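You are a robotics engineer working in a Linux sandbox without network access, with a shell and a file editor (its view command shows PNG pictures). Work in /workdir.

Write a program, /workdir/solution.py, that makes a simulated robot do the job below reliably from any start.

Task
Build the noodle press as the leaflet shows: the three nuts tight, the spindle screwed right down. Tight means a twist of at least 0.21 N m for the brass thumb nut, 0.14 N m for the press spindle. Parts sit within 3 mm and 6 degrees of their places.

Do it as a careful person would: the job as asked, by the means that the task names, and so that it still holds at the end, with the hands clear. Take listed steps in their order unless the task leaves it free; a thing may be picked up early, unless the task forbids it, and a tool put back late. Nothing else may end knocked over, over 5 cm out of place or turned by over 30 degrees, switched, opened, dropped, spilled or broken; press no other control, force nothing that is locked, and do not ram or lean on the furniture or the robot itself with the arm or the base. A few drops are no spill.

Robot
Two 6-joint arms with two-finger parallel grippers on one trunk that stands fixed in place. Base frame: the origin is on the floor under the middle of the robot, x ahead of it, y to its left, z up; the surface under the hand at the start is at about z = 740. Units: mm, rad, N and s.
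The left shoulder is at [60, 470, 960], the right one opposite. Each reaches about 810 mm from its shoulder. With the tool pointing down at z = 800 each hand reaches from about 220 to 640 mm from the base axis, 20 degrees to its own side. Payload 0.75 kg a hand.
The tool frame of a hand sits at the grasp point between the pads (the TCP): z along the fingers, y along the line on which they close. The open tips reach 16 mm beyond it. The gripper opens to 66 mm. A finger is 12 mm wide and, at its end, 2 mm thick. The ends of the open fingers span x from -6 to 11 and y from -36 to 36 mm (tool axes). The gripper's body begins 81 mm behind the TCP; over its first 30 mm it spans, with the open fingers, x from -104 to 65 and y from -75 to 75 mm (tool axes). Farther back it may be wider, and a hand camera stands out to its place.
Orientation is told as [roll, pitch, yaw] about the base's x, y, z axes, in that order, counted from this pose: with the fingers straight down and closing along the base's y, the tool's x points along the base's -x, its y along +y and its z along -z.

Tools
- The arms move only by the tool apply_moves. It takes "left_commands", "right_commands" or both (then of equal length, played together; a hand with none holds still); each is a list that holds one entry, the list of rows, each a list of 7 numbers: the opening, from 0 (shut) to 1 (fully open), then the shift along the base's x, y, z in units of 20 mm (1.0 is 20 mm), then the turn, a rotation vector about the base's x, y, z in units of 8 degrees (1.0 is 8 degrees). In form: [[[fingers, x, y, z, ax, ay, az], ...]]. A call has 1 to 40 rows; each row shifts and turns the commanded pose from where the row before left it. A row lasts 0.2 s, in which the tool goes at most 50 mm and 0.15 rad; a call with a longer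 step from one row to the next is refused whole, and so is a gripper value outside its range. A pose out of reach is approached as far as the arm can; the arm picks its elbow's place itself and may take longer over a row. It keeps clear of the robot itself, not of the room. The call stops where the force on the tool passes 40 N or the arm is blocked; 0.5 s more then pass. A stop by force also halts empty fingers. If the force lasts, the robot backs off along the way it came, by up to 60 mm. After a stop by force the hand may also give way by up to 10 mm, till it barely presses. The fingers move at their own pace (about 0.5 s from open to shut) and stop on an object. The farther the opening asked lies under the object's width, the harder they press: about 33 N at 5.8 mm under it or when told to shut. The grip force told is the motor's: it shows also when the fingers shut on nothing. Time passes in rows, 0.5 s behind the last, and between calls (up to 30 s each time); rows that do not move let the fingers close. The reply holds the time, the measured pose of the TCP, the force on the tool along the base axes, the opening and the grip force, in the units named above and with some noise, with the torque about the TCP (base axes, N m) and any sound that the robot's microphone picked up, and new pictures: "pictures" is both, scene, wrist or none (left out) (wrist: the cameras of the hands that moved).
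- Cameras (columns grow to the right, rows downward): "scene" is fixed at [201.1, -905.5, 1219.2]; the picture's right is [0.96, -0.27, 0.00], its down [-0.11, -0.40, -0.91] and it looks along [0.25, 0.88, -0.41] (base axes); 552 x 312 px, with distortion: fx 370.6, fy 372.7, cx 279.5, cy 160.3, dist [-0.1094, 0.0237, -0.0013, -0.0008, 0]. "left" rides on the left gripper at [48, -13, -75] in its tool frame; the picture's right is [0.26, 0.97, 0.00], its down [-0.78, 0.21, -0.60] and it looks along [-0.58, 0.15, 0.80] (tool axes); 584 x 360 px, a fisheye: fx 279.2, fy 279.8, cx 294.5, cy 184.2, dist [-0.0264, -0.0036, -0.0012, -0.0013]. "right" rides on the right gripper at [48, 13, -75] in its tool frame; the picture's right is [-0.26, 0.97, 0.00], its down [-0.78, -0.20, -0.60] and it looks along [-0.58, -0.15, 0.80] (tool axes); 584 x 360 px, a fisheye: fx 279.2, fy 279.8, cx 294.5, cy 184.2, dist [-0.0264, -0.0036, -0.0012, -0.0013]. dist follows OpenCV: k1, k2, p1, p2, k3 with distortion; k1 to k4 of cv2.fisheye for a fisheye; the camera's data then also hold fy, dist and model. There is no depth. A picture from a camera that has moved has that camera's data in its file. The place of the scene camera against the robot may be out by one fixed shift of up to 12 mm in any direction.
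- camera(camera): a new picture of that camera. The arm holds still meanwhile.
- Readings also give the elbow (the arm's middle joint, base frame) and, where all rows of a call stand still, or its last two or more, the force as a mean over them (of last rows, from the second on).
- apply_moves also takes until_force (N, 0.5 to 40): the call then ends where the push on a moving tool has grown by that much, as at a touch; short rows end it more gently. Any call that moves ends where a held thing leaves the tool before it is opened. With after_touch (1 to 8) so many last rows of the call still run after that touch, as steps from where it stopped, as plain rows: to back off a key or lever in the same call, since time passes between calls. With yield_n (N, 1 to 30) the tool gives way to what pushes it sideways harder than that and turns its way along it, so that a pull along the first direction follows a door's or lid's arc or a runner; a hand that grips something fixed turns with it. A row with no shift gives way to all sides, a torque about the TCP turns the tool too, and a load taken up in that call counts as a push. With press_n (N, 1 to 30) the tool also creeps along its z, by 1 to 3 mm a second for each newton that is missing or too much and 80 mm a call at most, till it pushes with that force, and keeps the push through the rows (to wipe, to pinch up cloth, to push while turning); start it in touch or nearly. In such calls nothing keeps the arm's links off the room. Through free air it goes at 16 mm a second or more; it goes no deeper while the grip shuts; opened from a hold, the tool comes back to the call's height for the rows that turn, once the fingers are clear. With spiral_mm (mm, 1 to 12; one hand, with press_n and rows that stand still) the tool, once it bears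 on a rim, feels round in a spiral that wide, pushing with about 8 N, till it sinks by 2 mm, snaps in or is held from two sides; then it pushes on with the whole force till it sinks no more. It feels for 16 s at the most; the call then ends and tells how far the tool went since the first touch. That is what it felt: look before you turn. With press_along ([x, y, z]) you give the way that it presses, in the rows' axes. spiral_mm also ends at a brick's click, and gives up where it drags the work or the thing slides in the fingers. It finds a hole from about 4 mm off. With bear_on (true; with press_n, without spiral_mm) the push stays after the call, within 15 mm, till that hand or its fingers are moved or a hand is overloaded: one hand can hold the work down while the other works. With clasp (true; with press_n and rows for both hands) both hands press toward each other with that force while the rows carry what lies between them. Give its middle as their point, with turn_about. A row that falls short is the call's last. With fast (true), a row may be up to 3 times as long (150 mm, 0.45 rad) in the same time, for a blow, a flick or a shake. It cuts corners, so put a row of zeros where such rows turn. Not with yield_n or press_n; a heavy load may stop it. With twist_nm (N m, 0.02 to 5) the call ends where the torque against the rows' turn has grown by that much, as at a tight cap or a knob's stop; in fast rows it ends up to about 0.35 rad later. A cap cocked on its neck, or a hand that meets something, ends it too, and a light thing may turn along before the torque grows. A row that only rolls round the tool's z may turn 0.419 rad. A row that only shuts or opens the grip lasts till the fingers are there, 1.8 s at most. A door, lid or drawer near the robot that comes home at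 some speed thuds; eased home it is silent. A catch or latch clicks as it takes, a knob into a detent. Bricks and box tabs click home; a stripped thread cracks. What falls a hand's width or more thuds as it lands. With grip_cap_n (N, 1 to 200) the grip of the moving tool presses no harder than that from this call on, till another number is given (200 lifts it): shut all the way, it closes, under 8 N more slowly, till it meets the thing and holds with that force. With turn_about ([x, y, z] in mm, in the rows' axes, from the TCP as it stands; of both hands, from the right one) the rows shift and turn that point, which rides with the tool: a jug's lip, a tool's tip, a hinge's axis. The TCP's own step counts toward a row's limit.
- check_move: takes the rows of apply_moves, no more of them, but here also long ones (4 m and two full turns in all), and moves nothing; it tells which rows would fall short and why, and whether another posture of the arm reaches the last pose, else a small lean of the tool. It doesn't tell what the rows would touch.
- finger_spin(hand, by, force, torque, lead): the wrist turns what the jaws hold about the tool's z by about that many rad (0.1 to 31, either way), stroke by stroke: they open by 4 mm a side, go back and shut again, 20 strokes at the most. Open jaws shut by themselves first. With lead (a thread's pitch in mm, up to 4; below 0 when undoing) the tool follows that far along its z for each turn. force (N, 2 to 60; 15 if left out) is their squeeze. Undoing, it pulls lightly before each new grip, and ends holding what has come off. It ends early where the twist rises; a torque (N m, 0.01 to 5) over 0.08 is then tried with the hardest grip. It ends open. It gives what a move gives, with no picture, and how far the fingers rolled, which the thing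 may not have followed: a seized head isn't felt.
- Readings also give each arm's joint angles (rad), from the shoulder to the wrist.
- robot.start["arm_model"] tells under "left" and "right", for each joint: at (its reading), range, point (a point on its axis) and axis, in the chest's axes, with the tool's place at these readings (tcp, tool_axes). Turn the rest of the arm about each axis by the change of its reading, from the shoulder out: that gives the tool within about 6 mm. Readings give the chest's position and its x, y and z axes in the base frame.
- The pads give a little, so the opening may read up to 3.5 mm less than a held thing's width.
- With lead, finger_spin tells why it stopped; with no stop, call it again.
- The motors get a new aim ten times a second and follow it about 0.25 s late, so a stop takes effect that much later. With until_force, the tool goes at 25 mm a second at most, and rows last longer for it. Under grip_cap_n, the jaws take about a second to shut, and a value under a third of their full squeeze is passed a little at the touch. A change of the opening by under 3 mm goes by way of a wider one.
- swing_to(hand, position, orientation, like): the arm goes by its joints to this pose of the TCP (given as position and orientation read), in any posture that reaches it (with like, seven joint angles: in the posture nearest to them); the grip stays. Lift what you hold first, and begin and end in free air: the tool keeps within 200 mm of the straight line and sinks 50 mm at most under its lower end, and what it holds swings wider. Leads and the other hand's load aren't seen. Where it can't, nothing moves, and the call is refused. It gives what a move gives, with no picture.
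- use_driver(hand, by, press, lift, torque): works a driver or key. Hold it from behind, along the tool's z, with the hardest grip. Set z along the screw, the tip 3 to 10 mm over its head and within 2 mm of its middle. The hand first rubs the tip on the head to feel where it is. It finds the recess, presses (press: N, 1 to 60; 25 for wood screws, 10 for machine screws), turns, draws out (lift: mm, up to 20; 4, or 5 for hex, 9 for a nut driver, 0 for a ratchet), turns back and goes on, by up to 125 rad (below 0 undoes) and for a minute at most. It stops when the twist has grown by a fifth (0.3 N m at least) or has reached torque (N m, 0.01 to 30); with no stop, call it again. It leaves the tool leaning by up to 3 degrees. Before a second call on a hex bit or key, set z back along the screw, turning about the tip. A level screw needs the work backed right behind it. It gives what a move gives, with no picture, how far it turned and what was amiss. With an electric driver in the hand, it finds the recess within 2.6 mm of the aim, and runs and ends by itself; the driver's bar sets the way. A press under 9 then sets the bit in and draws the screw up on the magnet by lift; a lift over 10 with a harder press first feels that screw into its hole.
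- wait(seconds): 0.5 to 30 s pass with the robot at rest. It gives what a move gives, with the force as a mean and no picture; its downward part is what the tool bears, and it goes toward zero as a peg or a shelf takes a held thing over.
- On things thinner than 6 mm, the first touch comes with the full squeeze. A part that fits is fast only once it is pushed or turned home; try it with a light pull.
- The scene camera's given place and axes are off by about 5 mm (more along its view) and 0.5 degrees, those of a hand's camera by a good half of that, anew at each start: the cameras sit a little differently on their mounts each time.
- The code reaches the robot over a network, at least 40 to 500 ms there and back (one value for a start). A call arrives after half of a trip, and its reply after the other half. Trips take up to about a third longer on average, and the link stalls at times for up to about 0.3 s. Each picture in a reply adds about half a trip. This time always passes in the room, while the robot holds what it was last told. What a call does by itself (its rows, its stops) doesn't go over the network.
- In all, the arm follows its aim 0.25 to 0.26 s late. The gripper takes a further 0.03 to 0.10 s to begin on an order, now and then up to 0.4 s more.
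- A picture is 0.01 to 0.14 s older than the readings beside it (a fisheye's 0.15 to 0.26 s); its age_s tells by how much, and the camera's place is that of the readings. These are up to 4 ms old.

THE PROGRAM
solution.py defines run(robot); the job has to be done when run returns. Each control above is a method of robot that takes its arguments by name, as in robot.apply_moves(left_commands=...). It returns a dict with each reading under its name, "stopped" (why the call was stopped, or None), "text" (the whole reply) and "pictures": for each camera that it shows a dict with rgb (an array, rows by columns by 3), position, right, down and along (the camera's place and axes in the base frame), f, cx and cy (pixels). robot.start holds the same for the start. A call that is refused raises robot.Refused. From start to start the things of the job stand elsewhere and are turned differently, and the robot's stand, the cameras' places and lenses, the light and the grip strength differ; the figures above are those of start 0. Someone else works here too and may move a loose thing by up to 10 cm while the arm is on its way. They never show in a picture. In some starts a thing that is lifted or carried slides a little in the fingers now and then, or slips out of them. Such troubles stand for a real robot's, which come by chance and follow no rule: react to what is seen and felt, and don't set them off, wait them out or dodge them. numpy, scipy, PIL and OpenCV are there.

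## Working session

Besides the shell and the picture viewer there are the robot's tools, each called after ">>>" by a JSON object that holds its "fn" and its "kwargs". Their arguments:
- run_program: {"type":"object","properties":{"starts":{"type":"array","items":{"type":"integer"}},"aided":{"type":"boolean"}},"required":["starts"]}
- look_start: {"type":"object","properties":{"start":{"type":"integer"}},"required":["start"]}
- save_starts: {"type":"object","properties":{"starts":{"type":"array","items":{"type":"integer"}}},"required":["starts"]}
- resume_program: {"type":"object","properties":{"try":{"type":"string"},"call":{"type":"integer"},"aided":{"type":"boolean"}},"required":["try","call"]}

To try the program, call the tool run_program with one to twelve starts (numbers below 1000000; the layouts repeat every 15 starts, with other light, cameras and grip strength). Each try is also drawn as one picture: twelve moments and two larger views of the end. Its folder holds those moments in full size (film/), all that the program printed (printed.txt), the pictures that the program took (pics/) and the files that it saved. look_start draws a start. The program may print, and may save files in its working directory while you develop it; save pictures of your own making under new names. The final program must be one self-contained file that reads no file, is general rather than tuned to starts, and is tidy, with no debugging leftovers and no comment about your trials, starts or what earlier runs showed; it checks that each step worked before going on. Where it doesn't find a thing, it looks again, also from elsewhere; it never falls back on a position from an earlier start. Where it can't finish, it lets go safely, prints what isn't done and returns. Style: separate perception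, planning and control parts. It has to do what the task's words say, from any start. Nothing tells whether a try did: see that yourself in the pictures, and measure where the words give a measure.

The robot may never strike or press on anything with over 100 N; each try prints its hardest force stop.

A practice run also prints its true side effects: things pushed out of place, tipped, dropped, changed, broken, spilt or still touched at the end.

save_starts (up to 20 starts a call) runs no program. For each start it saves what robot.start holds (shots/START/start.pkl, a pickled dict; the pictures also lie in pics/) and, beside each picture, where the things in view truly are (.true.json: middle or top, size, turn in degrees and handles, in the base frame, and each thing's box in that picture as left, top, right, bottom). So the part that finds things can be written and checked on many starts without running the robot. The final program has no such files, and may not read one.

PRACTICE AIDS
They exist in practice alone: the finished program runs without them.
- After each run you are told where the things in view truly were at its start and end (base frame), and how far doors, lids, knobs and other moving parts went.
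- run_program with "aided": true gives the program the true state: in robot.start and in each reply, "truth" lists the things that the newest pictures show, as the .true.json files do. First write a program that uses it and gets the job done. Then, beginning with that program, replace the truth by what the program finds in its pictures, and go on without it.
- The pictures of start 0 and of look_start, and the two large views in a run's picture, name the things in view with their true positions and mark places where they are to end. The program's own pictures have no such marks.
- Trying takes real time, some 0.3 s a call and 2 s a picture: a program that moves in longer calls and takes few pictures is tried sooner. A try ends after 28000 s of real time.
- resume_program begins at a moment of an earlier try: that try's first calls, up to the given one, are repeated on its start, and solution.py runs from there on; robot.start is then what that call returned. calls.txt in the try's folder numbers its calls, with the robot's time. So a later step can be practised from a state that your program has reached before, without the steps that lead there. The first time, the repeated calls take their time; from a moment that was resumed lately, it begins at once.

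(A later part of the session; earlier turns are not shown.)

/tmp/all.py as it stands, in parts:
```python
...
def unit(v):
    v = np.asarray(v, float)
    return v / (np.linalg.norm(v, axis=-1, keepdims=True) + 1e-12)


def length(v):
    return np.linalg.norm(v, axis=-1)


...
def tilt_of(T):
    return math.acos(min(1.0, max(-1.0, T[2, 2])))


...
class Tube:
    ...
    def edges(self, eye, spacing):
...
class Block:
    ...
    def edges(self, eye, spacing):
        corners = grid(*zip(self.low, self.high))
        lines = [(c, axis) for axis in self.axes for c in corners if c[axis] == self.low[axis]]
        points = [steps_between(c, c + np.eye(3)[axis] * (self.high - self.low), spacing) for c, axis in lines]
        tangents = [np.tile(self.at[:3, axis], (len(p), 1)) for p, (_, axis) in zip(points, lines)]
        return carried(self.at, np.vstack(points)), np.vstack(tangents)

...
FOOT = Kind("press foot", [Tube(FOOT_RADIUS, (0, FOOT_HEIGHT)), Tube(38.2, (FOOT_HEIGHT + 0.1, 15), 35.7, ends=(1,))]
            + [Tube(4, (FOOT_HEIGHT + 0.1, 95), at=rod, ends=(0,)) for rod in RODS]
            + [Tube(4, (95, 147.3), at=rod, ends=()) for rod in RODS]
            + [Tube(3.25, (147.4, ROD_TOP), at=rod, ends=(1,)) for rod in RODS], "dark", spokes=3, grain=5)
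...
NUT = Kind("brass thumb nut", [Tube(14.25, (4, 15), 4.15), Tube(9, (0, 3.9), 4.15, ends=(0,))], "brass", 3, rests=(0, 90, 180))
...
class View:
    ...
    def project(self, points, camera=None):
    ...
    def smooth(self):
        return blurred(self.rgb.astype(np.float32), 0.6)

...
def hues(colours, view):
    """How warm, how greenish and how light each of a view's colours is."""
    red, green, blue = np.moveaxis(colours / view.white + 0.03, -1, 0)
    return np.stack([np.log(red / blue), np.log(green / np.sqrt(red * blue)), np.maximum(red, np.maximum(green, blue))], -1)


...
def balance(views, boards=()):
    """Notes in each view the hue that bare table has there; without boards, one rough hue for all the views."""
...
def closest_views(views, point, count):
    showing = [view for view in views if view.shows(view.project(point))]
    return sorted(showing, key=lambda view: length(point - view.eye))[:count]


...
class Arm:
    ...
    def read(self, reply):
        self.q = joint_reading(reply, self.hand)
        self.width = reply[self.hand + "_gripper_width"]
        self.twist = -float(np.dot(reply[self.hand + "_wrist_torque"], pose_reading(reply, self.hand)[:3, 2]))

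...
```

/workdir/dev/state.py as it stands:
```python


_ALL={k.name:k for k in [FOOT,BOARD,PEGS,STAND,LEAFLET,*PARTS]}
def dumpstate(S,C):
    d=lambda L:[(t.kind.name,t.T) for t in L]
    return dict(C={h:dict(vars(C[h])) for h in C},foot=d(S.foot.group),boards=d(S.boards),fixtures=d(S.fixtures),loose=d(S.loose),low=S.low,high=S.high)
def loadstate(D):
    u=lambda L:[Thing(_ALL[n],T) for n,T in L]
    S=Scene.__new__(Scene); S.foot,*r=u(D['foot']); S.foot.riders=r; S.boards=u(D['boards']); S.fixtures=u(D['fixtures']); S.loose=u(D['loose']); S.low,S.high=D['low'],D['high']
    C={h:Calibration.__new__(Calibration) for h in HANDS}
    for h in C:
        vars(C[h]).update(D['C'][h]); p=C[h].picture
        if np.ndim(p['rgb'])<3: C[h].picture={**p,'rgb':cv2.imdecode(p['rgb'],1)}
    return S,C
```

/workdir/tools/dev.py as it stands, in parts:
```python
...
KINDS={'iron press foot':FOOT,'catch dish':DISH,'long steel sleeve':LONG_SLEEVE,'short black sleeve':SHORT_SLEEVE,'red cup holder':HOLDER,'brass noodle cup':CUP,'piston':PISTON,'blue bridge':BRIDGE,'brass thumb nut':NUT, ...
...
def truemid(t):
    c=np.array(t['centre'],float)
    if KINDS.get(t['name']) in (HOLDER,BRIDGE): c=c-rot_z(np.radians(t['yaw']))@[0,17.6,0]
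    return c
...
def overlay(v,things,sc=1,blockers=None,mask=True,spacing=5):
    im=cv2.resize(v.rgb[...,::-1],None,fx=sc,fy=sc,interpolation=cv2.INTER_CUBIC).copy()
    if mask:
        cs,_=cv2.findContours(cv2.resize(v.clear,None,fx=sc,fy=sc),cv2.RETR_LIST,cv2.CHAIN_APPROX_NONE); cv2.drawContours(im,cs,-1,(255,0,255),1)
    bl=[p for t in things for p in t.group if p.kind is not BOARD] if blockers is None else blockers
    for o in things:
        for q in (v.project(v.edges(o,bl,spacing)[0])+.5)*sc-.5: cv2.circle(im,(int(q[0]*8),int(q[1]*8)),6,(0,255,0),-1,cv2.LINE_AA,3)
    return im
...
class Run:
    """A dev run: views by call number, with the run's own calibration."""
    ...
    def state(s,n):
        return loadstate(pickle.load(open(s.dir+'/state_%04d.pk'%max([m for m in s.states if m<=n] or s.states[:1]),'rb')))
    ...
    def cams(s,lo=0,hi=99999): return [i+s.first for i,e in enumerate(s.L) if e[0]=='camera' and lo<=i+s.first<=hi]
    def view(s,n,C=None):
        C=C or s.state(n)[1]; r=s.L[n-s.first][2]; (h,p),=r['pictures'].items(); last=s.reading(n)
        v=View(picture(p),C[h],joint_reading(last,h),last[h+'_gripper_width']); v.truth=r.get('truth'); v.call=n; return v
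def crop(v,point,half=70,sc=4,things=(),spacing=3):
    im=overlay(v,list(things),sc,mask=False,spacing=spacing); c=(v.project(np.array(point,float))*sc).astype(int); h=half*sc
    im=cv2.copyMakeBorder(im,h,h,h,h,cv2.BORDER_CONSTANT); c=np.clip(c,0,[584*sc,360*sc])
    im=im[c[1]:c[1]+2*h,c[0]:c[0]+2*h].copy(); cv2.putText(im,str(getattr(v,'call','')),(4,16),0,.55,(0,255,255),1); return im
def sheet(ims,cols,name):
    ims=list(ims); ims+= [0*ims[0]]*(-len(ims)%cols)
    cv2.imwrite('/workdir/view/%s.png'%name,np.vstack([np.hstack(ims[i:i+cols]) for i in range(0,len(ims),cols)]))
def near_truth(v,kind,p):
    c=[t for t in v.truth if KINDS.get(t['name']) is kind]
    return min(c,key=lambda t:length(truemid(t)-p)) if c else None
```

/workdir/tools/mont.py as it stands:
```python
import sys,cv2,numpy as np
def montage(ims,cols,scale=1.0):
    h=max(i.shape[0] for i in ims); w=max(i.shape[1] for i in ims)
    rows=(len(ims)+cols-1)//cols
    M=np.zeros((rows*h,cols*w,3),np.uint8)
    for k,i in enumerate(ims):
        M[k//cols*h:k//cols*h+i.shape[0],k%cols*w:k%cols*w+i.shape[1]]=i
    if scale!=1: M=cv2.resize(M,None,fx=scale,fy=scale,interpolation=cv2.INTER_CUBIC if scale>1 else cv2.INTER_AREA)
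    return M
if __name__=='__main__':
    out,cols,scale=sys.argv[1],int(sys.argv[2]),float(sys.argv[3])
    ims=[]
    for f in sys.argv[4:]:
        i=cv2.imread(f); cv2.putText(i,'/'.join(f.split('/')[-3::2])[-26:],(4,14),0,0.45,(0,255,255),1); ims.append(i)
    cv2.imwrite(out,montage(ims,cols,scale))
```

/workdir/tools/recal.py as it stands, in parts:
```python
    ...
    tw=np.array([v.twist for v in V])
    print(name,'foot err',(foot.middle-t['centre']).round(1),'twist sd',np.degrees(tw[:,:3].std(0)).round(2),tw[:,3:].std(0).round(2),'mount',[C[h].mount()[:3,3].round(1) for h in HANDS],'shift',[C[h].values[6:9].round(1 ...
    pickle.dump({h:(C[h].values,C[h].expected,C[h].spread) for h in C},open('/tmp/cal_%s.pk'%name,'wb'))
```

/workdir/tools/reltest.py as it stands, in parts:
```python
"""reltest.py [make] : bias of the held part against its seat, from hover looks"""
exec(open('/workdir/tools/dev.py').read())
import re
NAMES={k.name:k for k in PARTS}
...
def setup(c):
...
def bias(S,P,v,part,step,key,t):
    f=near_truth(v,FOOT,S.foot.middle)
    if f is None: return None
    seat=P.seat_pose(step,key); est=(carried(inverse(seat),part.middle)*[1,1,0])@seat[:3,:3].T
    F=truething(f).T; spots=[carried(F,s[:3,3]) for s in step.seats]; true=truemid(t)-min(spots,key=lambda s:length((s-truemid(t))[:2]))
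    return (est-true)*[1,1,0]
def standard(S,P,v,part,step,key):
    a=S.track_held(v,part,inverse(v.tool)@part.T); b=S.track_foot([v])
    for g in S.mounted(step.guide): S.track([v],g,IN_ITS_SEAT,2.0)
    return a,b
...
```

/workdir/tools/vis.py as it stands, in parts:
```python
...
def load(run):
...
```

```bash
cd /workdir; cat > /tmp/a.py <<'E'
exec(open('/workdir/tools/reltest.py').read())
cases=[c for c in pickle.load(open('/tmp/rel.pk','rb')) if 'sleeve' in c['kind'] or 'nut' in c['kind']]
ims=[]; seen=set(); rows=[]
for c in cases:
    if not any(NAMES[c['kind']] is KINDS.get(t['name']) and length(truemid(t)-c['mid'])<20 for t in c['truth']): continue
    S,C,P,v,part,step,key,t=setup(c); sc=standard(S,P,v,part,step,key); b=bias(S,P,v,part,step,key,t)
    if b is None: continue
    ray=unit(part.T[:3,3]-v.eye); look=unit(ray*[1,1,0]); slope=np.degrees(np.arccos(-ray[2]))
    rows.append((c['kind'],slope,b@look,np.cross(look,b)[2],np.degrees(tilt_of(part.T))-t['tilt']))
    if length(b)>2.1 and (c['run'],c['ep']) not in seen:
        seen.add((c['run'],c['ep'])); print(c['run'],c['n'],c['kind'],'slope %.0f'%slope,'along %.1f across %.1f'%(b@look,np.cross(look,b)[2]),np.round(sc,2),'tilt',np.degrees(tilt_of(part.T)).round(1),t['tilt'],'part err',(part.middle-truemid(t)).round(1),'foot err',(S.foot.middle-truemid(near_truth(v,FOOT,S.foot.middle))).round(1), 'foot tilt %.1f'%np.degrees(tilt_of(S.foot.T)))
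        im=overlay(v,[part,S.foot],1,mask=False,spacing=4); cv2.putText(im,'%s %d'%(c['run'][-2:],c['n']),(4,16),0,.55,(0,255,255),1); ims.append(im)
sheet(ims[:12],3,'out')
for k in sorted({r[0] for r in rows}):
    for lo,hi in ((0,15),(15,25),(25,35),(35,50),(50,90)):
        A=np.array([r[2:] for r in rows if r[0]==k and lo<=r[1]<hi])
        if len(A): print(k,lo,hi,len(A),A.mean(0).round(2),A.std(0).round(2))
E
OPENBLAS_NUM_THREADS=1 python /tmp/a.py
```

```text
019_start60 613 long steel sleeve slope 55 along 7.6 across -1.2 [0.51 0.33] tilt 10.4 160 part err [ 1.7 13.6 -2.3] foot err [5.2 5.9 0.6] foot tilt 0.4
019_start60 779 short black sleeve slope 23 along -2.6 across -0.5 [0.46 0.69] tilt 1.2 0 part err [2.5 7.1 1.8] foot err [3.9 7.  1. ] foot tilt 0.2
019_start60 890 brass thumb nut slope 32 along -2.0 across 0.8 [0.57 0.65] tilt 1.2 1 part err [2.2 8.3 1.8] foot err [3.6 6.6 1.5] foot tilt 0.5
019_start60 1016 brass thumb nut slope 17 along -1.0 across -1.9 [0.55 0.67] tilt 1.4 0 part err [2.1 7.8 1.7] foot err [3.7 6.3 1.2] foot tilt 0.6
019_start61 172 long steel sleeve slope 8 along 2.2 across 3.1 [0.44 0.49] tilt 5.6 1 part err [1.1 3.7 0.5] foot err [-2.   5.1 -0.3] foot tilt 0.1
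019_start62 111 long steel sleeve slope 10 along 2.6 across 3.9 [0.46 0.6 ] tilt 7.5 1 part err [ 2.  -2.9  1.4] foot err [1.  1.  0.4] foot tilt 0.3
019_start62 256 short black sleeve slope 30 along -2.7 across 0.5 [0.53 0.7 ] tilt 1.4 0 part err [0.5 0.3 1.8] foot err [ 1.4 -0.8  0.7] foot tilt 0.6
019_start63 133 long steel sleeve slope 34 along -2.3 across -0.6 [0.68 0.6 ] tilt 0.9 1 part err [-0.4  6.8  1.8] foot err [0.6 6.6 0.9] foot tilt 0.2
019_start63 239 short black sleeve slope 23 along -1.9 across -1.3 [0.5  0.73] tilt 0.9 0 part err [0.2 5.8 0.7] foot err [1.9 6.5 1.2] foot tilt 0.4
019_start67 162 long steel sleeve slope 14 along -2.0 across -1.1 [0.47 0.65] tilt 0.5 1 part err [-5.1 -0.5  2.5] foot err [-4.6 -1.5  0.2] foot tilt 0.4
019_start69 159 long steel sleeve slope 28 along -2.7 across -0.1 [0.56 0.59] tilt 0.4 1 part err [-0.3 -3.7  2.2] foot err [ 1.3 -3.2  0.8] foot tilt 0.4
019_start73 232 long steel sleeve slope 35 along 3.0 across 0.1 [0.5  0.68] tilt 3.9 1 part err [ 7.   2.6 -3.2] foot err [4.7 4.7 0.2] foot tilt 0.2
019_start73 397 short black sleeve slope 22 along -1.3 across 2.0 [0.44 0.71] tilt 1.9 0 part err [4.3 0.9 4.2] foot err [5.6 2.  0.6] foot tilt 0.5
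019_start74 125 long steel sleeve slope 47 along 2.0 across 1.0 [0.57 0.24] tilt 0.3 3 part err [ 3.5 -2.2 -0.4] foot err [ 0.9 -1.3  0.8] foot tilt 0.2
019_start74 149 long steel sleeve slope 42 along -2.0 across 1.1 [0.55 0.31] tilt 3.4 3 part err [ 2.3 -3.4  0.7] foot err [ 1.4 -1.5 -0.8] foot tilt 0.2
019_start74 309 short black sleeve slope 21 along -2.3 across -0.1 [0.42 0.69] tilt 1.6 0 part err [ 1.6 -3.3  3.4] foot err [ 2.1 -1.1  0.9] foot tilt 0.5
brass thumb nut 0 15 8 [-0.44 -0.09 -0.  ] [0.68 0.95 0.81]
brass thumb nut 15 25 4 [-0.31 -0.04  0.45] [0.49 1.12 0.74]
brass thumb nut 25 35 11 [-0.76  0.48  0.02] [0.52 0.67 0.39]
brass thumb nut 35 50 20 [-0.82 -0.02 -0.17] [0.48 0.87 0.4 ]
brass thumb nut 50 90 4 [-0.8   0.01 -0.07] [0.48 0.91 0.25]
long steel sleeve 0 15 6 [-0.23  1.12  1.65] [2.   1.82 2.85]
long steel sleeve 15 25 9 [ -0.35   0.34 -59.57] [ 0.92  0.77 84.23]
long steel sleeve 25 35 28 [-0.54 -0.07 -6.13] [ 1.1   0.85 32.78]
long steel sleeve 35 50 9 [  1.66   0.27 -37.63] [ 3.31  0.73 71.12]
long steel sleeve 50 90 1 [   7.59   -1.16 -149.59] [0. 0. 0.]
short black sleeve 0 15 6 [-0.85 -0.28 -0.45] [0.68 0.61 0.87]
short black sleeve 15 25 18 [-0.7   0.36  0.34] [0.99 0.8  0.83]
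short black sleeve 25 35 6 [-1.28  0.02 -0.29] [1.09 0.78 0.88]
short black sleeve 35 50 9 [-0.9  -0.4  -0.23] [0.5  0.62 0.59]
short black sleeve 50 90 3 [-0.47 -1.11  0.05] [0.52 0.22 0.71]
```

View /workdir/view/out.png

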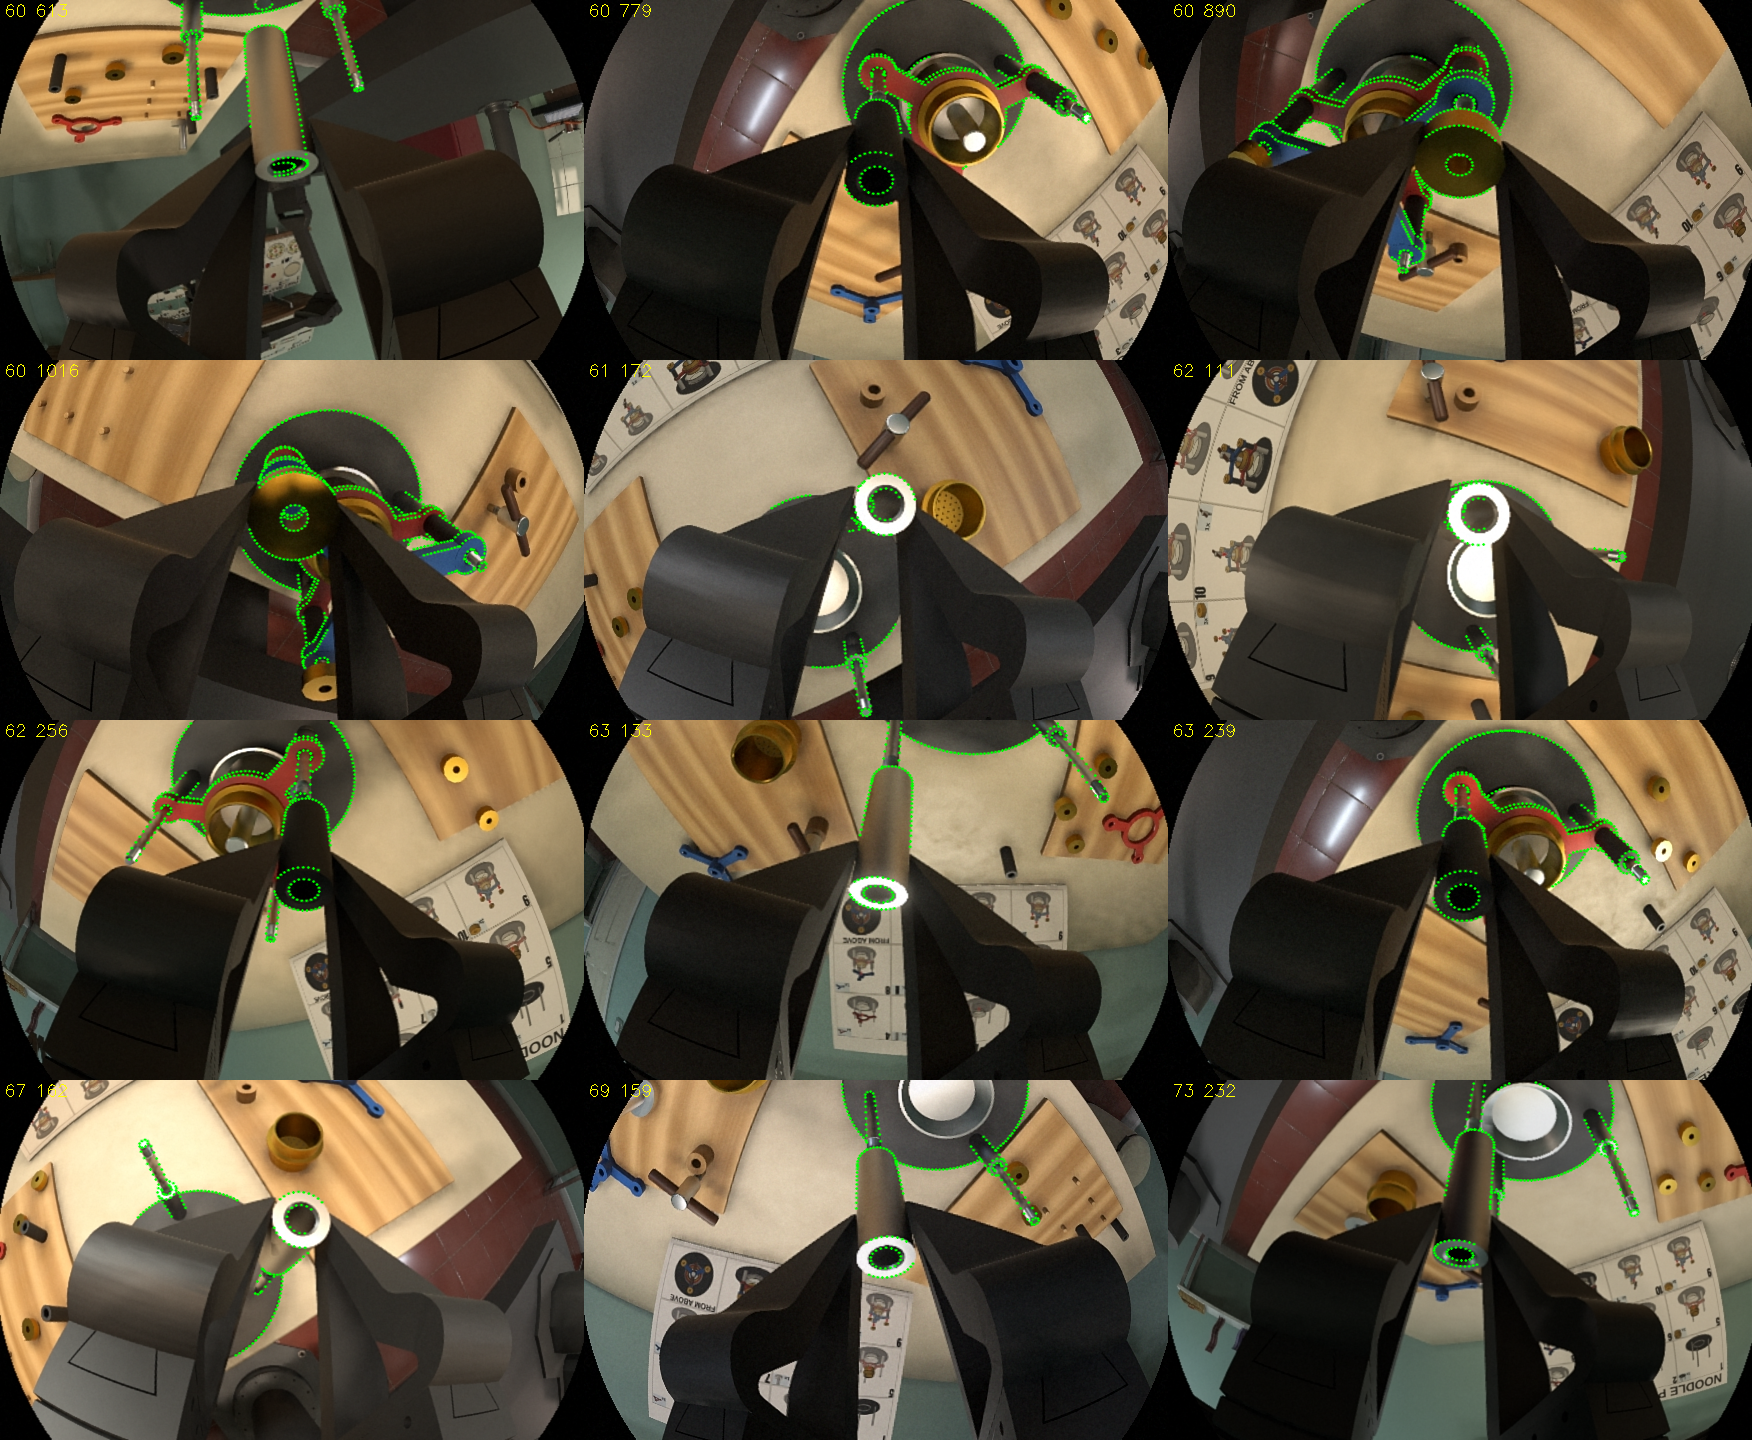

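```bash
cd /workdir; for r in 63 65 67 70; do grep -B4 "foot is not where" runs/019_start$r/trace.txt | cut -c1-150; echo; done; python tools/tr.py 019_start68 2 | tail -42
```

```text
 281  674.5     track 0.30 press foot (364.6,23.1,815.9) t0.4 err(1.6,7.1,1.9) t0
 281  674.5    seat gap (1.2,0.0,-65.6)(1.0,-1.7,0.0) miss (-0.6,-0.3,8.0)(-0.4,-0.2,0.1) w16.6
 283  678.5     held 0.67 short black sleeve (396.5,-39.0,930.5) t2.2 err(1.5,7.0,1.5) t3 slid (-0.0,-0.0,-0.0)(-0.0,-0.1,-0.0)
 283  678.5     track 0.20 press foot (364.4,22.6,814.7) t0.0 err(1.4,6.6,0.7) t0
 283  678.5 !! SETBACK the press foot is not where it was

 647 1595.9    wiggle, miss (12.8,6.2,16.1)(-1.2,-0.7,1.0)
 649 1603.6    wiggle, miss (21.2,11.7,15.6)(-1.0,-0.9,1.8)
 650 1609.7    let go, miss (27.8,15.4,6.6)(-0.2,-0.8,2.5) w14.6
 653 1612.8     track 0.05 press foot (307.3,-147.5,814.7) t0.0 err(-31.7,-14.5,0.7) t0
 653 1612.8 !! SETBACK the press foot is not where it was

 134  312.7    close True w17.4 miss (-0.7,-0.5,0.4)(-0.1,0.0,0.0)
 136  324.1   enter
 137  324.1     held 0.61 long steel sleeve (347.3,-112.3,933.7) t3.8 err(-1.7,-1.3,-0.3) t2 slid (-0.0,-1.0,1.0)(1.3,2.5,-1.2)
 137  324.1     track 0.19 press foot (397.4,-60.5,814.7) t0.0 err(-3.6,-3.5,0.7) t0
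 137  324.1 !! SETBACK the press foot is not where it was

1020 2559.6    seat gap (1.1,0.6,-2.5)(0.3,-0.5,0.0) miss (-1.1,-0.2,5.9)(-0.7,-0.2,0.0) w27.3
1020 2559.6   entered
1020 2559.6    let go, miss (-1.1,-0.2,5.9)(-0.7,-0.2,0.0) w27.3
1023 2563.1     track 0.00 press foot (349.4,-24.8,814.7) t0.0 err(0.4,0.2,0.7) t0
1023 2563.1 !! SETBACK the press foot is not where it was

163 388s close True w55.8 miss (-0.2,-0.4,0.9)(0.4,-0.3,-0.1)
164 391s stopped: stopped in row 10 (right hand): the held thing left the tool ['05'] {}
164 391s !! SETBACK the right arm was stopped in row 10 (right hand): the held thing left the tool
195 459s CARRY left piston (285.9,383.8,776.4) t14.0 err(-2.1,0.8,0.4) t14 lean 11>24 w16 to (376,-56,796) drop 10
201 476s close True w14.8 miss (-1.3,1.7,0.3)(0,0,0.1)
202 479s stopped: stopped in row 11 (left hand): the held thing left the tool ['0.08'] {}
202 479s !! SETBACK the left arm was stopped in row 11 (left hand): the held thing left the tool
349 821s CARRY right bridge (458.9,-404,762.1) t0.0 err(-3.8,-4.1,0.1) t0 lean 12>12 w30 to (369,-56,866) drop 0
411 982s track 0.66 foot (369.4,-56.9,813.2) t0.1 err(-4.6,-2.9,-0.8) t0
411 982s seat gap (0,0.5,-13.9)(-1.5,2.4,0.2) miss (-0.8,-1,1.6)(0.2,-0.1,-0.2) w30.2
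412 986s !! SETBACK the bridge does not go into its place
427 1014s CARRY right bridge (374.7,-350.3,761.6) t0.0 err(-4,-2.8,-0.4) t0 lean 24>24 w30 to (369,-57,864) drop 0
490 1179s track 0.67 foot (369.7,-56.9,813.1) t0.2 err(-4.3,-2.9,-0.9) t0
490 1179s seat gap (0.1,0.2,-7.5)(0.1,-0.2,0) miss (-0.4,0,-4.5)(0,0.1,0.1) w30.2
491 1183s !! SETBACK the bridge does not go into its place
566 1354s CARRY left nut (545,39.7,747.5) t0.0 err(-2,-1.3,0.5) t0 lean 24>24 w28 to (313,-100,883) drop 0
629 1513s track 0.64 foot (365.7,-52.5,814.9) t0.5 err(-6.3,0.5,0.9) t0
629 1513s seat gap (2.8,2.6,-5.6)(0.1,-0.2,0) miss (-1.6,-3,8.6)(-1,-0.2,0.1) w28.1
630 1516s !! SETBACK the nut does not go into its place
664 1599s CARRY left nut (479.1,168.7,758.1) t0.0 err(-2.9,-0.3,1.1) t0 lean 36>36 w28 to (434,-77,882) drop 0
666 1606s track 0.12 nut (479.1,168.7,758.1) t0.0 err(-2.9,-0.3,1.1) t0
666 1606s !! SETBACK the nut is not where it was
676 1625s CARRY left nut (478.7,168.5,758.3) t0.0 err(-3.3,-0.5,1.3) t0 lean 36>36 w28 to (434,-77,882) drop 0
678 1635s track 0.13 nut (478.7,168.5,758.3) t0.0 err(-3.3,-0.5,1.3) t0
678 1635s !! SETBACK the nut is not where it was
717 1723s SCREW nut (356.5,17.5,890.7) t0.1 err(-4.5,1.5,-0.3) t0
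772 1843s SCREW nut (314.1,-97.1,890.9) t0.3 err(-3.9,-0.1,-0.1) t0
825 1966s SCREW nut (434.7,-81.6,891.3) t0.4 err(-3.3,-3.6,0.3) t0
844 2003s track 0.72 foot (368.9,-57,814.7) t0.4 err(-3.1,-3,0.7) t0
844 2003s screw 0.00 nut (435.1,-82.1,879.4) t0.3 err(117.1,15.9,-3.6) t0 gap (0.4,0.1,-3.6)(0,0,0)
844 2003s !! SETBACK the nut is not on its thread
883 2079s !! SETBACK not found: nut
916 2142s !! SETBACK not found: nut
949 2202s !! SETBACK not found: nut
982 2264s !! SETBACK not found: nut
1015 2326s !! SETBACK not found: nut
1048 2391s !! SETBACK not found: nut
1081 2455s !! SETBACK not found: nut
1114 2519s !! SETBACK not found: nut
1147 2582s !! SETBACK not found: nut
1180 2643s !! SETBACK not found: nut
1219 2728s END cpu 326 rss 255
```

```bash
cd /workdir; python tools/tr.py 019_start68 688-717 | cut -c1-150; python tools/tr.py 019_start68 825-844 | cut -c1-170;  python tools/tr.py 019_start65 636-650 | cut -c1-150;  python tools/tr.py 019_start73 568-575 | cut -c1-150; python tools/tr.py 019_start74 430-440 | cut -c1-150; python tools/tr.py 019_start65 200-207 | cut -c1-150
```

```text
688 1654s track 0.62 nut (478.8,168.6,757.9) t0.0 err(-3.2,-0.4,0.9) t0
688 1654s state, cpu 160
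688 1654s CARRY left nut (478.8,168.6,757.9) t0.0 err(-3.2,-0.4,0.9) t0 lean 48>48 w28 to (434,-77,882) drop 0
690 1664s track 0.62 nut (480.1,169.1,758.7) t0.0 err(-1.9,0.1,1.7) t0
694 1672s close True w27.4 miss (1,-0.1,1)(-0.1,-0.5,0.5)
695 1678s enter
696 1678s held 0.60 nut (433.1,-78.1,912.5) t2.4 err(-3.9,0.9,0.5) t2 slid (0.6,0.1,1.8)(-0.3,1.1,-0.3)
696 1678s track 0.56 foot (368,-52.1,814.2) t0.1 err(-4,0.9,0.2) t0
696 1678s seat gap (0.8,1,-21.9)(1.6,-1.8,0) miss (-2.8,-1,1.9)(-0.2,1,0.1) w27.4
702 1689s held 0.56 nut (435.9,-76.6,896.8) t0.9 err(-3.1,1.4,-0.2) t1 slid (0,0,0)(-0.1,0,0)
702 1689s track 0.63 foot (368.1,-51.9,814.6) t0.1 err(-3.9,1.1,0.6) t0
702 1689s seat gap (-2.2,-0.5,-5.7)(0.4,0.6,0) miss (0.7,-0.4,8.5)(-0.5,-0.5,0.1) w27.4
702 1689s wiggle, miss (0.5,-0.6,4.5)(-0.5,-0.5,0.1)
704 1696s held 0.60 nut (434.2,-76.7,894.2) t1.4 err(-2.8,1.3,0.2) t1 slid (0,-0.2,-0.1)(0.5,0,0.4)
704 1696s track 0.65 foot (368.2,-51.8,814.9) t0.1 err(-3.8,1.2,0.9) t0
704 1696s seat gap (-0.5,-0.4,-3)(0.2,1.3,0) miss (-1.3,-0.9,6.1)(-0.2,-0.6,-0.1) w27.4
704 1696s wiggle, miss (-1.4,-0.9,4.5)(-0.2,-1.3,-0.1)
706 1703s held 0.56 nut (434.5,-78.9,896.7) t1.0 err(-3.5,1.1,0.7) t0 slid (0,0,0)(0,-0.1,0.1)
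706 1703s track 0.63 foot (368.2,-51.9,814.7) t0.1 err(-3.8,1.1,0.7) t0
706 1703s seat gap (-0.6,1.9,-5.6)(0.6,0.7,0) miss (-1.2,-3,8.8)(-0.8,-0.6,-0.1) w27.4
708 1707s held 0.61 nut (436.3,-76.5,912.4) t0.5 err(-3.7,0.5,0.4) t1 slid (0,0.2,0.2)(-0.5,0.4,-0.5)
708 1707s track 0.59 foot (368,-52.2,814.7) t0.1 err(-4,0.8,0.7) t0
708 1707s seat gap (-2.5,-0.8,-21.4)(0.4,-0.4,0) miss (0.9,-0.6,0.1)(-0.1,-0.3,0.3) w27.4
714 1719s held 0.62 nut (434.4,-76.9,891) t1.0 err(-3.6,1.1,0) t0 slid (0,-0.1,0)(0.1,0.6,0.1)
714 1719s track 0.66 foot (368.3,-51.8,814.8) t0.1 err(-3.7,1.2,0.8) t0
714 1719s seat gap (-0.4,0.1,0.1)(0.8,0.3,0) miss (-1,-1.1,2.1)(-0.4,0,-0.1) w27.4
714 1719s entered
714 1719s let go, miss (-1,-1.1,2.1)(-0.4,0,-0.1) w27.4
717 1723s track 0.59 foot (367.7,-52.1,814.4) t0.1 err(-4.3,0.9,0.4) t0
717 1723s seated 0.64 nut (433.9,-77.1,891.5) t0.3 err(-4.1,0.9,0.5) t0 gap (0.5,0.3,0.7)(-0.3,0,0)
717 1723s state, cpu 164
717 1723s SCREW nut (356.5,17.5,890.7) t0.1 err(-4.5,1.5,-0.3) t0
825 1966s track 0.74 foot (369.4,-56.7,814.4) t0.4 err(-2.6,-3.7,0.4) t0
825 1966s screw 0.63 nut (314.7,-101.2,883.7) t0.3 err(-3.3,-3.2,0.7) t0 gap (-0.2,-0.4,1.7)(0.1,0,0.1)
825 1966s state, cpu 167
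825 1966s SCREW nut (434.7,-81.6,891.3) t0.4 err(-3.3,-3.6,0.3) t0
827 1970s track 0.70 foot (368.5,-56.9,814.5) t0.5 err(-3.5,-3.9,0.5) t0
827 1970s screw 0.60 nut (434.2,-82.2,891.2) t0.4 err(-3.8,-4.2,0.2) t0 gap (0.5,0.2,8.4)(-0.2,0,-0.1)
835 1987s close True w28.1 miss (-1.6,0.3,-2.4)(-0.3,0.2,0.3)
836 1990s stroke [('-2.80', '0.03', 'w28.1', '(3,-4.1,3.1)(1,-0.8,0.1)')] {'twist_nm': 0.19}
841 2001s close False w7.2 miss (-0.9,1.2,-2.2)(-0.1,0,0)
841 2001s let go, miss (-0.9,1.2,-2.2)(-0.1,0,0) w7.2
844 2003s track 0.72 foot (368.9,-57,814.7) t0.4 err(-3.1,-3,0.7) t0
844 2003s screw 0.00 nut (435.1,-82.1,879.4) t0.3 err(117.1,15.9,-3.6) t0 gap (0.4,0.1,-3.6)(0,0,0)
844 2003s !! SETBACK the nut is not on its thread
844 2003s RECOVER [369.4 -56.7 814.4]
636 1567s enter
637 1567s held 0.55 short (378.8,-147.5,938.6) t1.7 err(-3.2,1.5,1.6) t2 slid (-3.3,0.1,-0.1)(-0.4,0,-0.2)
637 1567s track 0.59 foot (307.3,-147.6,815.8) t0.2 err(-3.7,1.4,1.8) t0
637 1567s seat gap (-0.5,-0.9,-93.9)(1,-1.5,0) miss (1.2,0.6,10.6)(-1.1,1,-0.4) w16.7
643 1579s held 0.54 short (377.7,-148.7,902.8) t0.6 err(-3.3,1.3,1.8) t0 slid (0,-0.1,0.1)(0.1,0.1,0.1)
643 1579s track 0.65 foot (306.7,-147.7,815.8) t0.5 err(-4.3,1.3,1.8) t0
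643 1579s seat gap (-0.7,0,-57.6)(0.5,0,0) miss (0.3,1,-0.5)(0,-0.2,0) w16.7
643 1579s entered
644 1582s wiggle, miss (0.4,0.2,12)(-1,-0.5,-0.1)
645 1588s wiggle, miss (7.7,3.3,10.2)(-0.5,-0.2,0.6)
647 1595s wiggle, miss (12.8,6.2,16.1)(-1.2,-0.7,1)
649 1603s wiggle, miss (21.2,11.7,15.6)(-1,-0.9,1.8)
650 1609s let go, miss (27.8,15.4,6.6)(-0.2,-0.8,2.5) w14.6
568 1302s held 0.57 nut (403,-126.6,895.8) t3.0 err(4,4.4,-1.2) t5 slid (-0.1,0.7,0.8)(-2,-1.3,-1.4)
568 1302s track 0.60 foot (356,-71.2,813.9) t0.3 err(4,4.8,-0.1) t0
568 1302s seat gap (0.6,4,-5.3)(2.7,-1.4,0) miss (-0.5,-4,10)(-1.4,-1.1,-0.2) w28.0
568 1302s wiggle, miss (-0.4,-4.5,4.5)(-2.8,1.3,-0.3)
570 1309s held 0.58 nut (404.6,-124.1,891.6) t3.4 err(4.6,3.9,-2.4) t8 slid (0.2,-0.2,1.3)(1.3,1.9,0.9)
570 1309s track 0.61 foot (355.7,-71.6,813.6) t0.5 err(3.7,4.4,-0.4) t0
570 1309s seat gap (-2.2,1,-1.1)(0,3.1,0) miss (0.4,-1.8,5.6)(-0.7,-0.8,-0.1) w28.0
570 1309s entered
570 1309s let go, miss (0.4,-1.8,5.6)(-0.7,-0.8,-0.1) w28.0
573 1312s track 0.64 foot (356.4,-71.6,814.3) t0.2 err(4.4,4.4,0.3) t0
573 1312s seated 0.12 nut (403.2,-123.1,892) t0.6 err(3.2,4.9,1) t0 gap (-0.6,0.5,1.3)(-0.1,-0.4,0)
573 1312s !! SETBACK the nut does not sit in its place
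573 1312s RECOVER [355.6 -72.6 815.2]
430 1073s held 0.18 short (405.9,-39.2,908.9) t0.8 err(0.9,-0.2,1.9) t1 slid (0.2,0,-0.5)(-0.1,-0.1,0)
430 1073s held 0.18 short (405.9,-39.2,908.9) t0.8 err(0.9,-0.2,1.9) t1 slid (0.2,0,-0.5)(-0.1,-0.1,0)
430 1073s track 0.69 foot (356.6,-89.1,815.3) t0.2 err(0.6,-0.1,1.3) t0
430 1073s seat gap (0.9,0,-64.4)(0.8,0.2,0) miss (0.1,0,7.5)(-0.8,-0.2,0.2) w16.9
430 1073s entered
431 1075s wiggle, miss (0,0.5,8.3)(-1,-0.3,0.5)
432 1081s wiggle, miss (2.3,1.1,9)(-0.5,-0.2,0.6)
434 1089s wiggle, miss (3.8,2.5,8.7)(-0.7,-0.6,0.5)
436 1097s let go, miss (5.5,5.1,7.7)(-0.4,-0.2,0.6) w16.9
439 1100s track 0.69 foot (362.1,-83.6,815.3) t0.2 err(1.1,-0.6,1.3) t0
439 1100s seated 0.09 short (411.6,-33,844.4) t0.7 err(1.6,0,1.4) t0 gap (0.8,0,0.6)(0.6,-0.6,-0.1)
439 1100s !! SETBACK the short does not sit in its place
439 1100s RECOVER [357.5 -90.7 816.5]
203 489s let go, miss (-1.4,-3.3,6.8)(-0.7,0,-0.2) w16.9
206 492s track 0.59 foot (349.8,-150.5,815.9) t0.4 err(-2.2,0.5,1.9) t0
206 492s seated 0.15 long (413.2,-117.5,790.5) t0.7 err(-1.8,20.5,7.5) t180 gap (2.8,-1.9,6.6)(-0.1,-1,0)
206 492s !! SETBACK the long does not sit in its place
206 492s RECOVER [ 345.7 -158.1 813.1]
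```

```bash
cd /workdir; cat > /tmp/a.py <<'E'
exec(open('/workdir/tools/dev.py').read())
ims=[]
for run,n in (('63',283),('67',137),('70',1023),('68',666),('68',717),('68',827),('68',844),('65',640),('73',573)):
    R=Run('019_start'+run); S,C=R.state(n); n=R.cams(n,n+8)[0]; v=R.view(n,C)
    im=overlay(v,[S.foot]+[p for p in S.loose if p.kind is NUT],1,mask=False,spacing=6); cv2.putText(im,'%s %d'%(run,n),(4,16),0,.55,(0,255,255),1); ims.append(im)
    print(run,n,len(v.edges(S.foot,S.things)[0]),[ (t['centre'],t['tilt']) for t in v.truth if 'nut' in t['name']])
sheet(ims,3,'out')
E
OPENBLAS_NUM_THREADS=1 python /tmp/a.py
```

```text
63 283 102 [([580.0, 171.0, 757.0], 0), ([520.0, 134.0, 757.0], 0), ([450.0, 172.0, 757.0], 0)]
67 137 160 [([639.0, 98.0, 757.0], 0), ([595.0, 148.0, 757.0], 0), ([454.0, 179.0, 757.0], 0)]
70 1023 120 [([395.0, -79.0, 891.0], 0), ([373.0, 40.0, 891.0], 0), ([280.0, -38.0, 891.0], 0)]
68 666 0 [([482.0, 169.0, 757.0], 0), ([361.0, 16.0, 891.0], 0), ([318.0, -97.0, 891.0], 0)]
68 717 244 [([438.0, -78.0, 891.0], 0), ([361.0, 16.0, 891.0], 0), ([318.0, -97.0, 891.0], 0)]
68 827 458 [([438.0, -78.0, 891.0], 0), ([361.0, 16.0, 883.0], 0), ([318.0, -98.0, 883.0], 0)]
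68 844 445 [([795.0, -500.0, 15.0], 90), ([361.0, 16.0, 883.0], 0), ([318.0, -98.0, 883.0], 0)]
65 643 187 [([607.0, -125.0, 747.0], 0), ([521.0, 16.0, 757.0], 0), ([454.0, 75.0, 757.0], 0)]
73 573 314 [([400.0, -128.0, 891.0], 0), ([284.0, -91.0, 891.0], 0), ([374.0, -9.0, 891.0], 0)]
```

View /workdir/view/out.png

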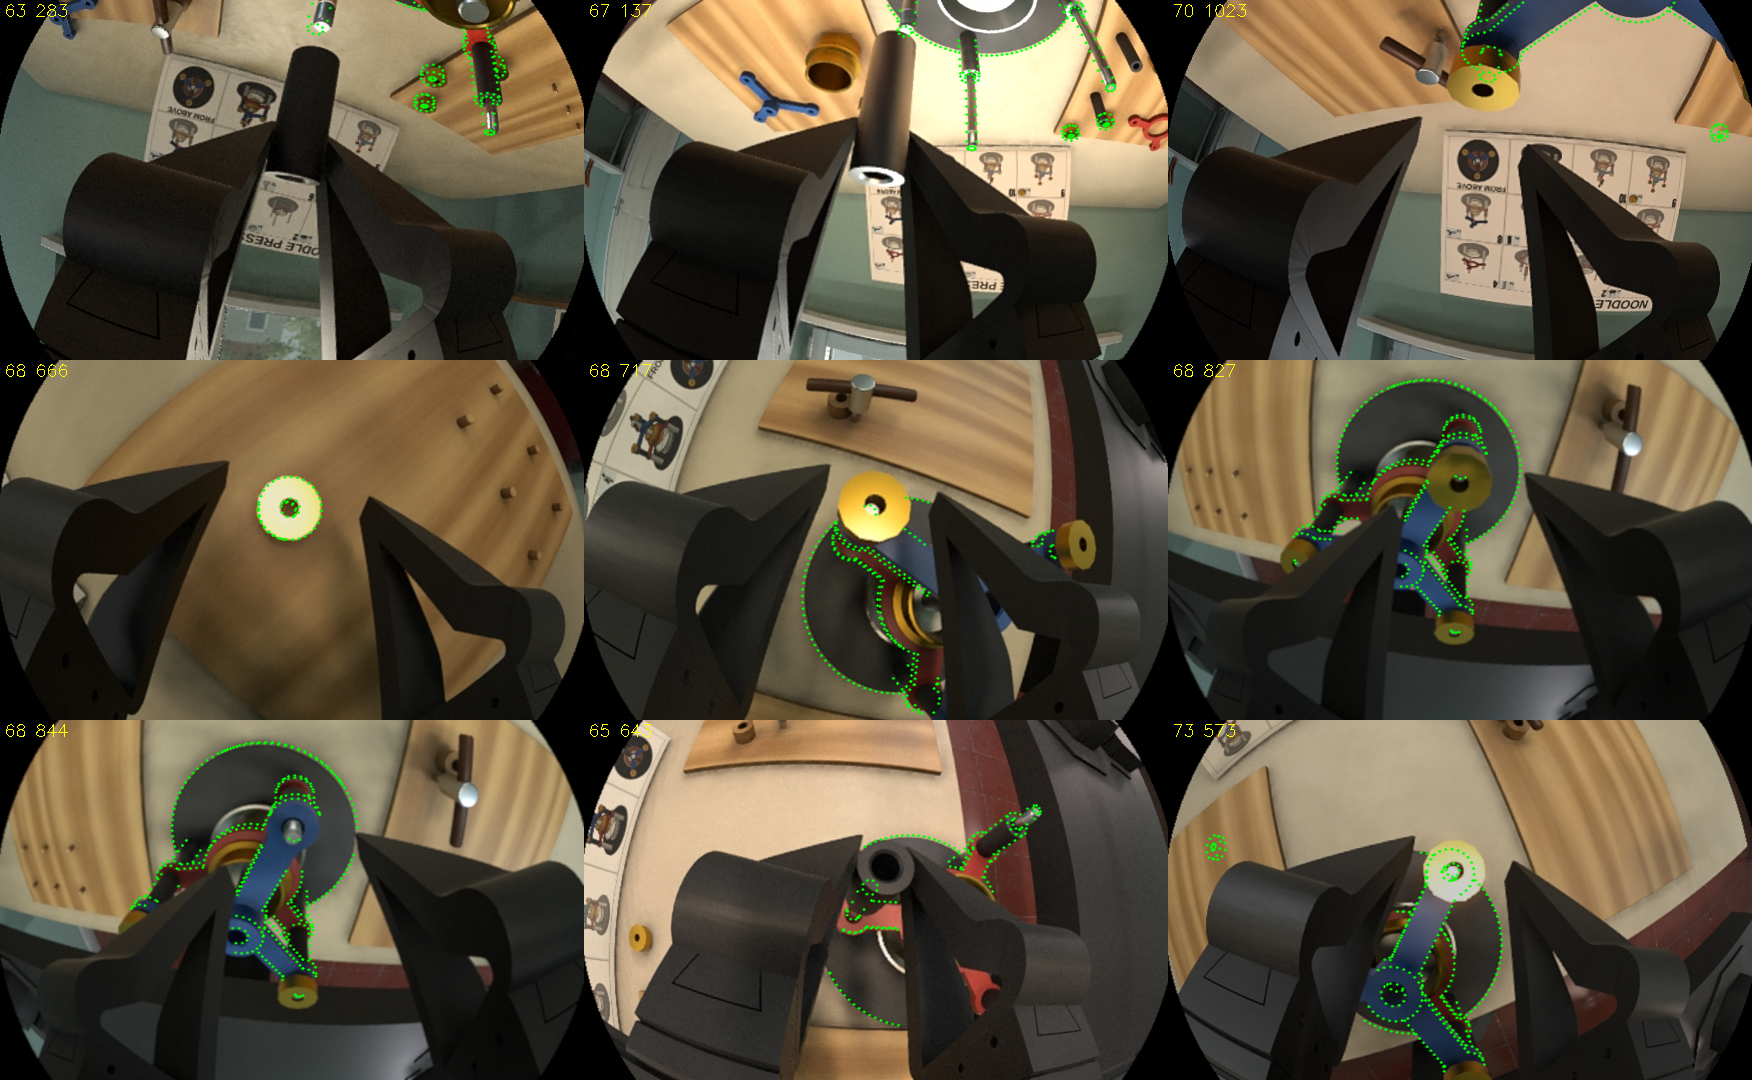

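```bash
cd /workdir; ls runs/019_start68 | grep -v state_; tail -3 runs/019_start68/printed.txt; grep -n "thud" runs/019_start*/calls.txt | head; python - <<'E'
import pickle,glob,re
for d in sorted(glob.glob('/workdir/runs/019*')):
    f=open(d+'/log.pk','rb'); n=0; out=[]
    while True:
        try: name,k,r=pickle.load(f)
        except Exception: break
        t=r.get('text','')
        m=re.search(r'(?im)^.*(sound|heard|thud|click|crack).*$',t)
        if m: out.append((n,m[0][:70]))
        n+=1
    print(d[-2:],out[:12])
E
```

```text
calls.txt
film
film.png
log.pk
pics
printed.txt
solution.py
trace.txt
Setback: not found: brass thumb nut
Setback: not found: brass thumb nut
Not done: place a brass thumb nut; place a press spindle; tighten a brass thumb nut; tighten a press spindle
60 []
61 []
62 []
63 []
64 []
65 []
67 []
68 [(837, 'heard: thud'), (838, 'heard: thud, thud')]
69 []
70 []
73 []
74 []
```

```bash
cd /workdir; cat > /tmp/a.py <<'E'
exec(open('/workdir/tools/dev.py').read())
for run,n in (('68',666),('73',573),('68',717)):
    R=Run('019_start'+run); S,C=R.state(n); v=R.view(n,C); balance([v],S.boards)
    t=min([t for t in v.truth if 'nut' in t['name']],key=lambda t:length(v.project(np.array(t['centre']))-[290,150]))
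    p=v.project(np.array(t['centre'])+[0,0,7]).astype(int)
    for d in ((-18,0),(18,0),(0,-18),(0,18)):
        c=v.smooth[p[1]+d[1],p[0]+d[0]]; print(run,c,v.white,hues(c,v)-[*v.table_hue,0])
R=Run('019_start60'); S,C=R.state(283); V=[R.view(n,C) for n in R.cams(284,316)]
P=np.array([665,203,749.]); near=closest_views(V,P,8); print([(v.call,int(length(v.eye-P))) for v in near], S.fixtures[0].T)
sheet([crop(v,P,50,4,[S.fixtures[0]]) for v in near],4,'out')
E
OPENBLAS_NUM_THREADS=1 python /tmp/a.py; python tools/tr.py 019_start70 3 | tail -12
```

```text
68 [236.39 230.92 186.25] 117.0 [-0.16  0.    2.05]
68 [234.9  231.28 175.7 ] 117.0 [-0.11  0.03  2.04]
68 [236.66 231.   186.65] 117.0 [-0.16 -0.    2.05]
68 [235.34 231.05 177.17] 117.0 [-0.12  0.03  2.04]
73 [203.93 200.77 162.81] 162.0 [-0.03  0.04  1.29]
73 [206.08 206.99 165.72] 162.0 [-0.04  0.06  1.31]
73 [206.89 207.69 149.99] 162.0 [0.06 0.11 1.31]
73 [204.39 205.11 198.67] 162.0 [-0.23 -0.04  1.3 ]
68 [235.69 177.08  49.89] 149.0 [1.18 0.4  1.61]
68 [44.6  27.63  5.81] 149.0 [1.26 0.29 0.33]
68 [213.06 160.91  43.75] 149.0 [1.2  0.41 1.46]
68 [254.78 240.41 116.44] 149.0 [0.46 0.26 1.74]
[(303, 333), (294, 401), (297, 418), (309, 438), (292, 518), (288, 532), (300, 546), (289, 644)] [[  1.    -0.08  -0.   673.27]
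 [  0.08   1.     0.    -8.34]
 [  0.    -0.     1.   740.1 ]
 [  0.     0.     0.     1.  ]]
1023 2563s track 0.00 foot (349.4,-24.8,814.7) t0.0 err(0.4,0.2,0.7) t0
1023 2563s !! SETBACK the foot is not where it was
1034 2589s SCREW nut (375.4,41.1,891) t0.0 err(2.4,1.1,0) t0
1084 2709s SCREW nut (281.8,-35.6,891.2) t0.2 err(1.8,2.4,0.2) t0
1136 2832s SCREW nut (396.9,-79.8,890.5) t0.2 err(1.9,-0.8,-0.5) t0
1175 2928s stopped: stopped in row 14 (right hand): the torque grew by the amount asked ['-0.29'] {'twist_nm': 0.19}
1182 2943s close True w27.7 miss (0,1.1,4.8)(0.3,-0.2,0.4)
1196 2965s stopped: stopped in row 4 (right hand): the held thing left the tool ['03'] {}
1196 2965s !! SETBACK the right arm was stopped in row 4 (right hand): the held thing left the tool
1207 2990s SCREW nut (396.8,-79.3,891.6) t0.1 err(1.8,-0.3,8.6) t0
1245 3071s SCREW spindle (351,-26.6,901.8) t0.2 err(1,0.4,-1.2) t0
1318 3224s END cpu 228 rss 248
```

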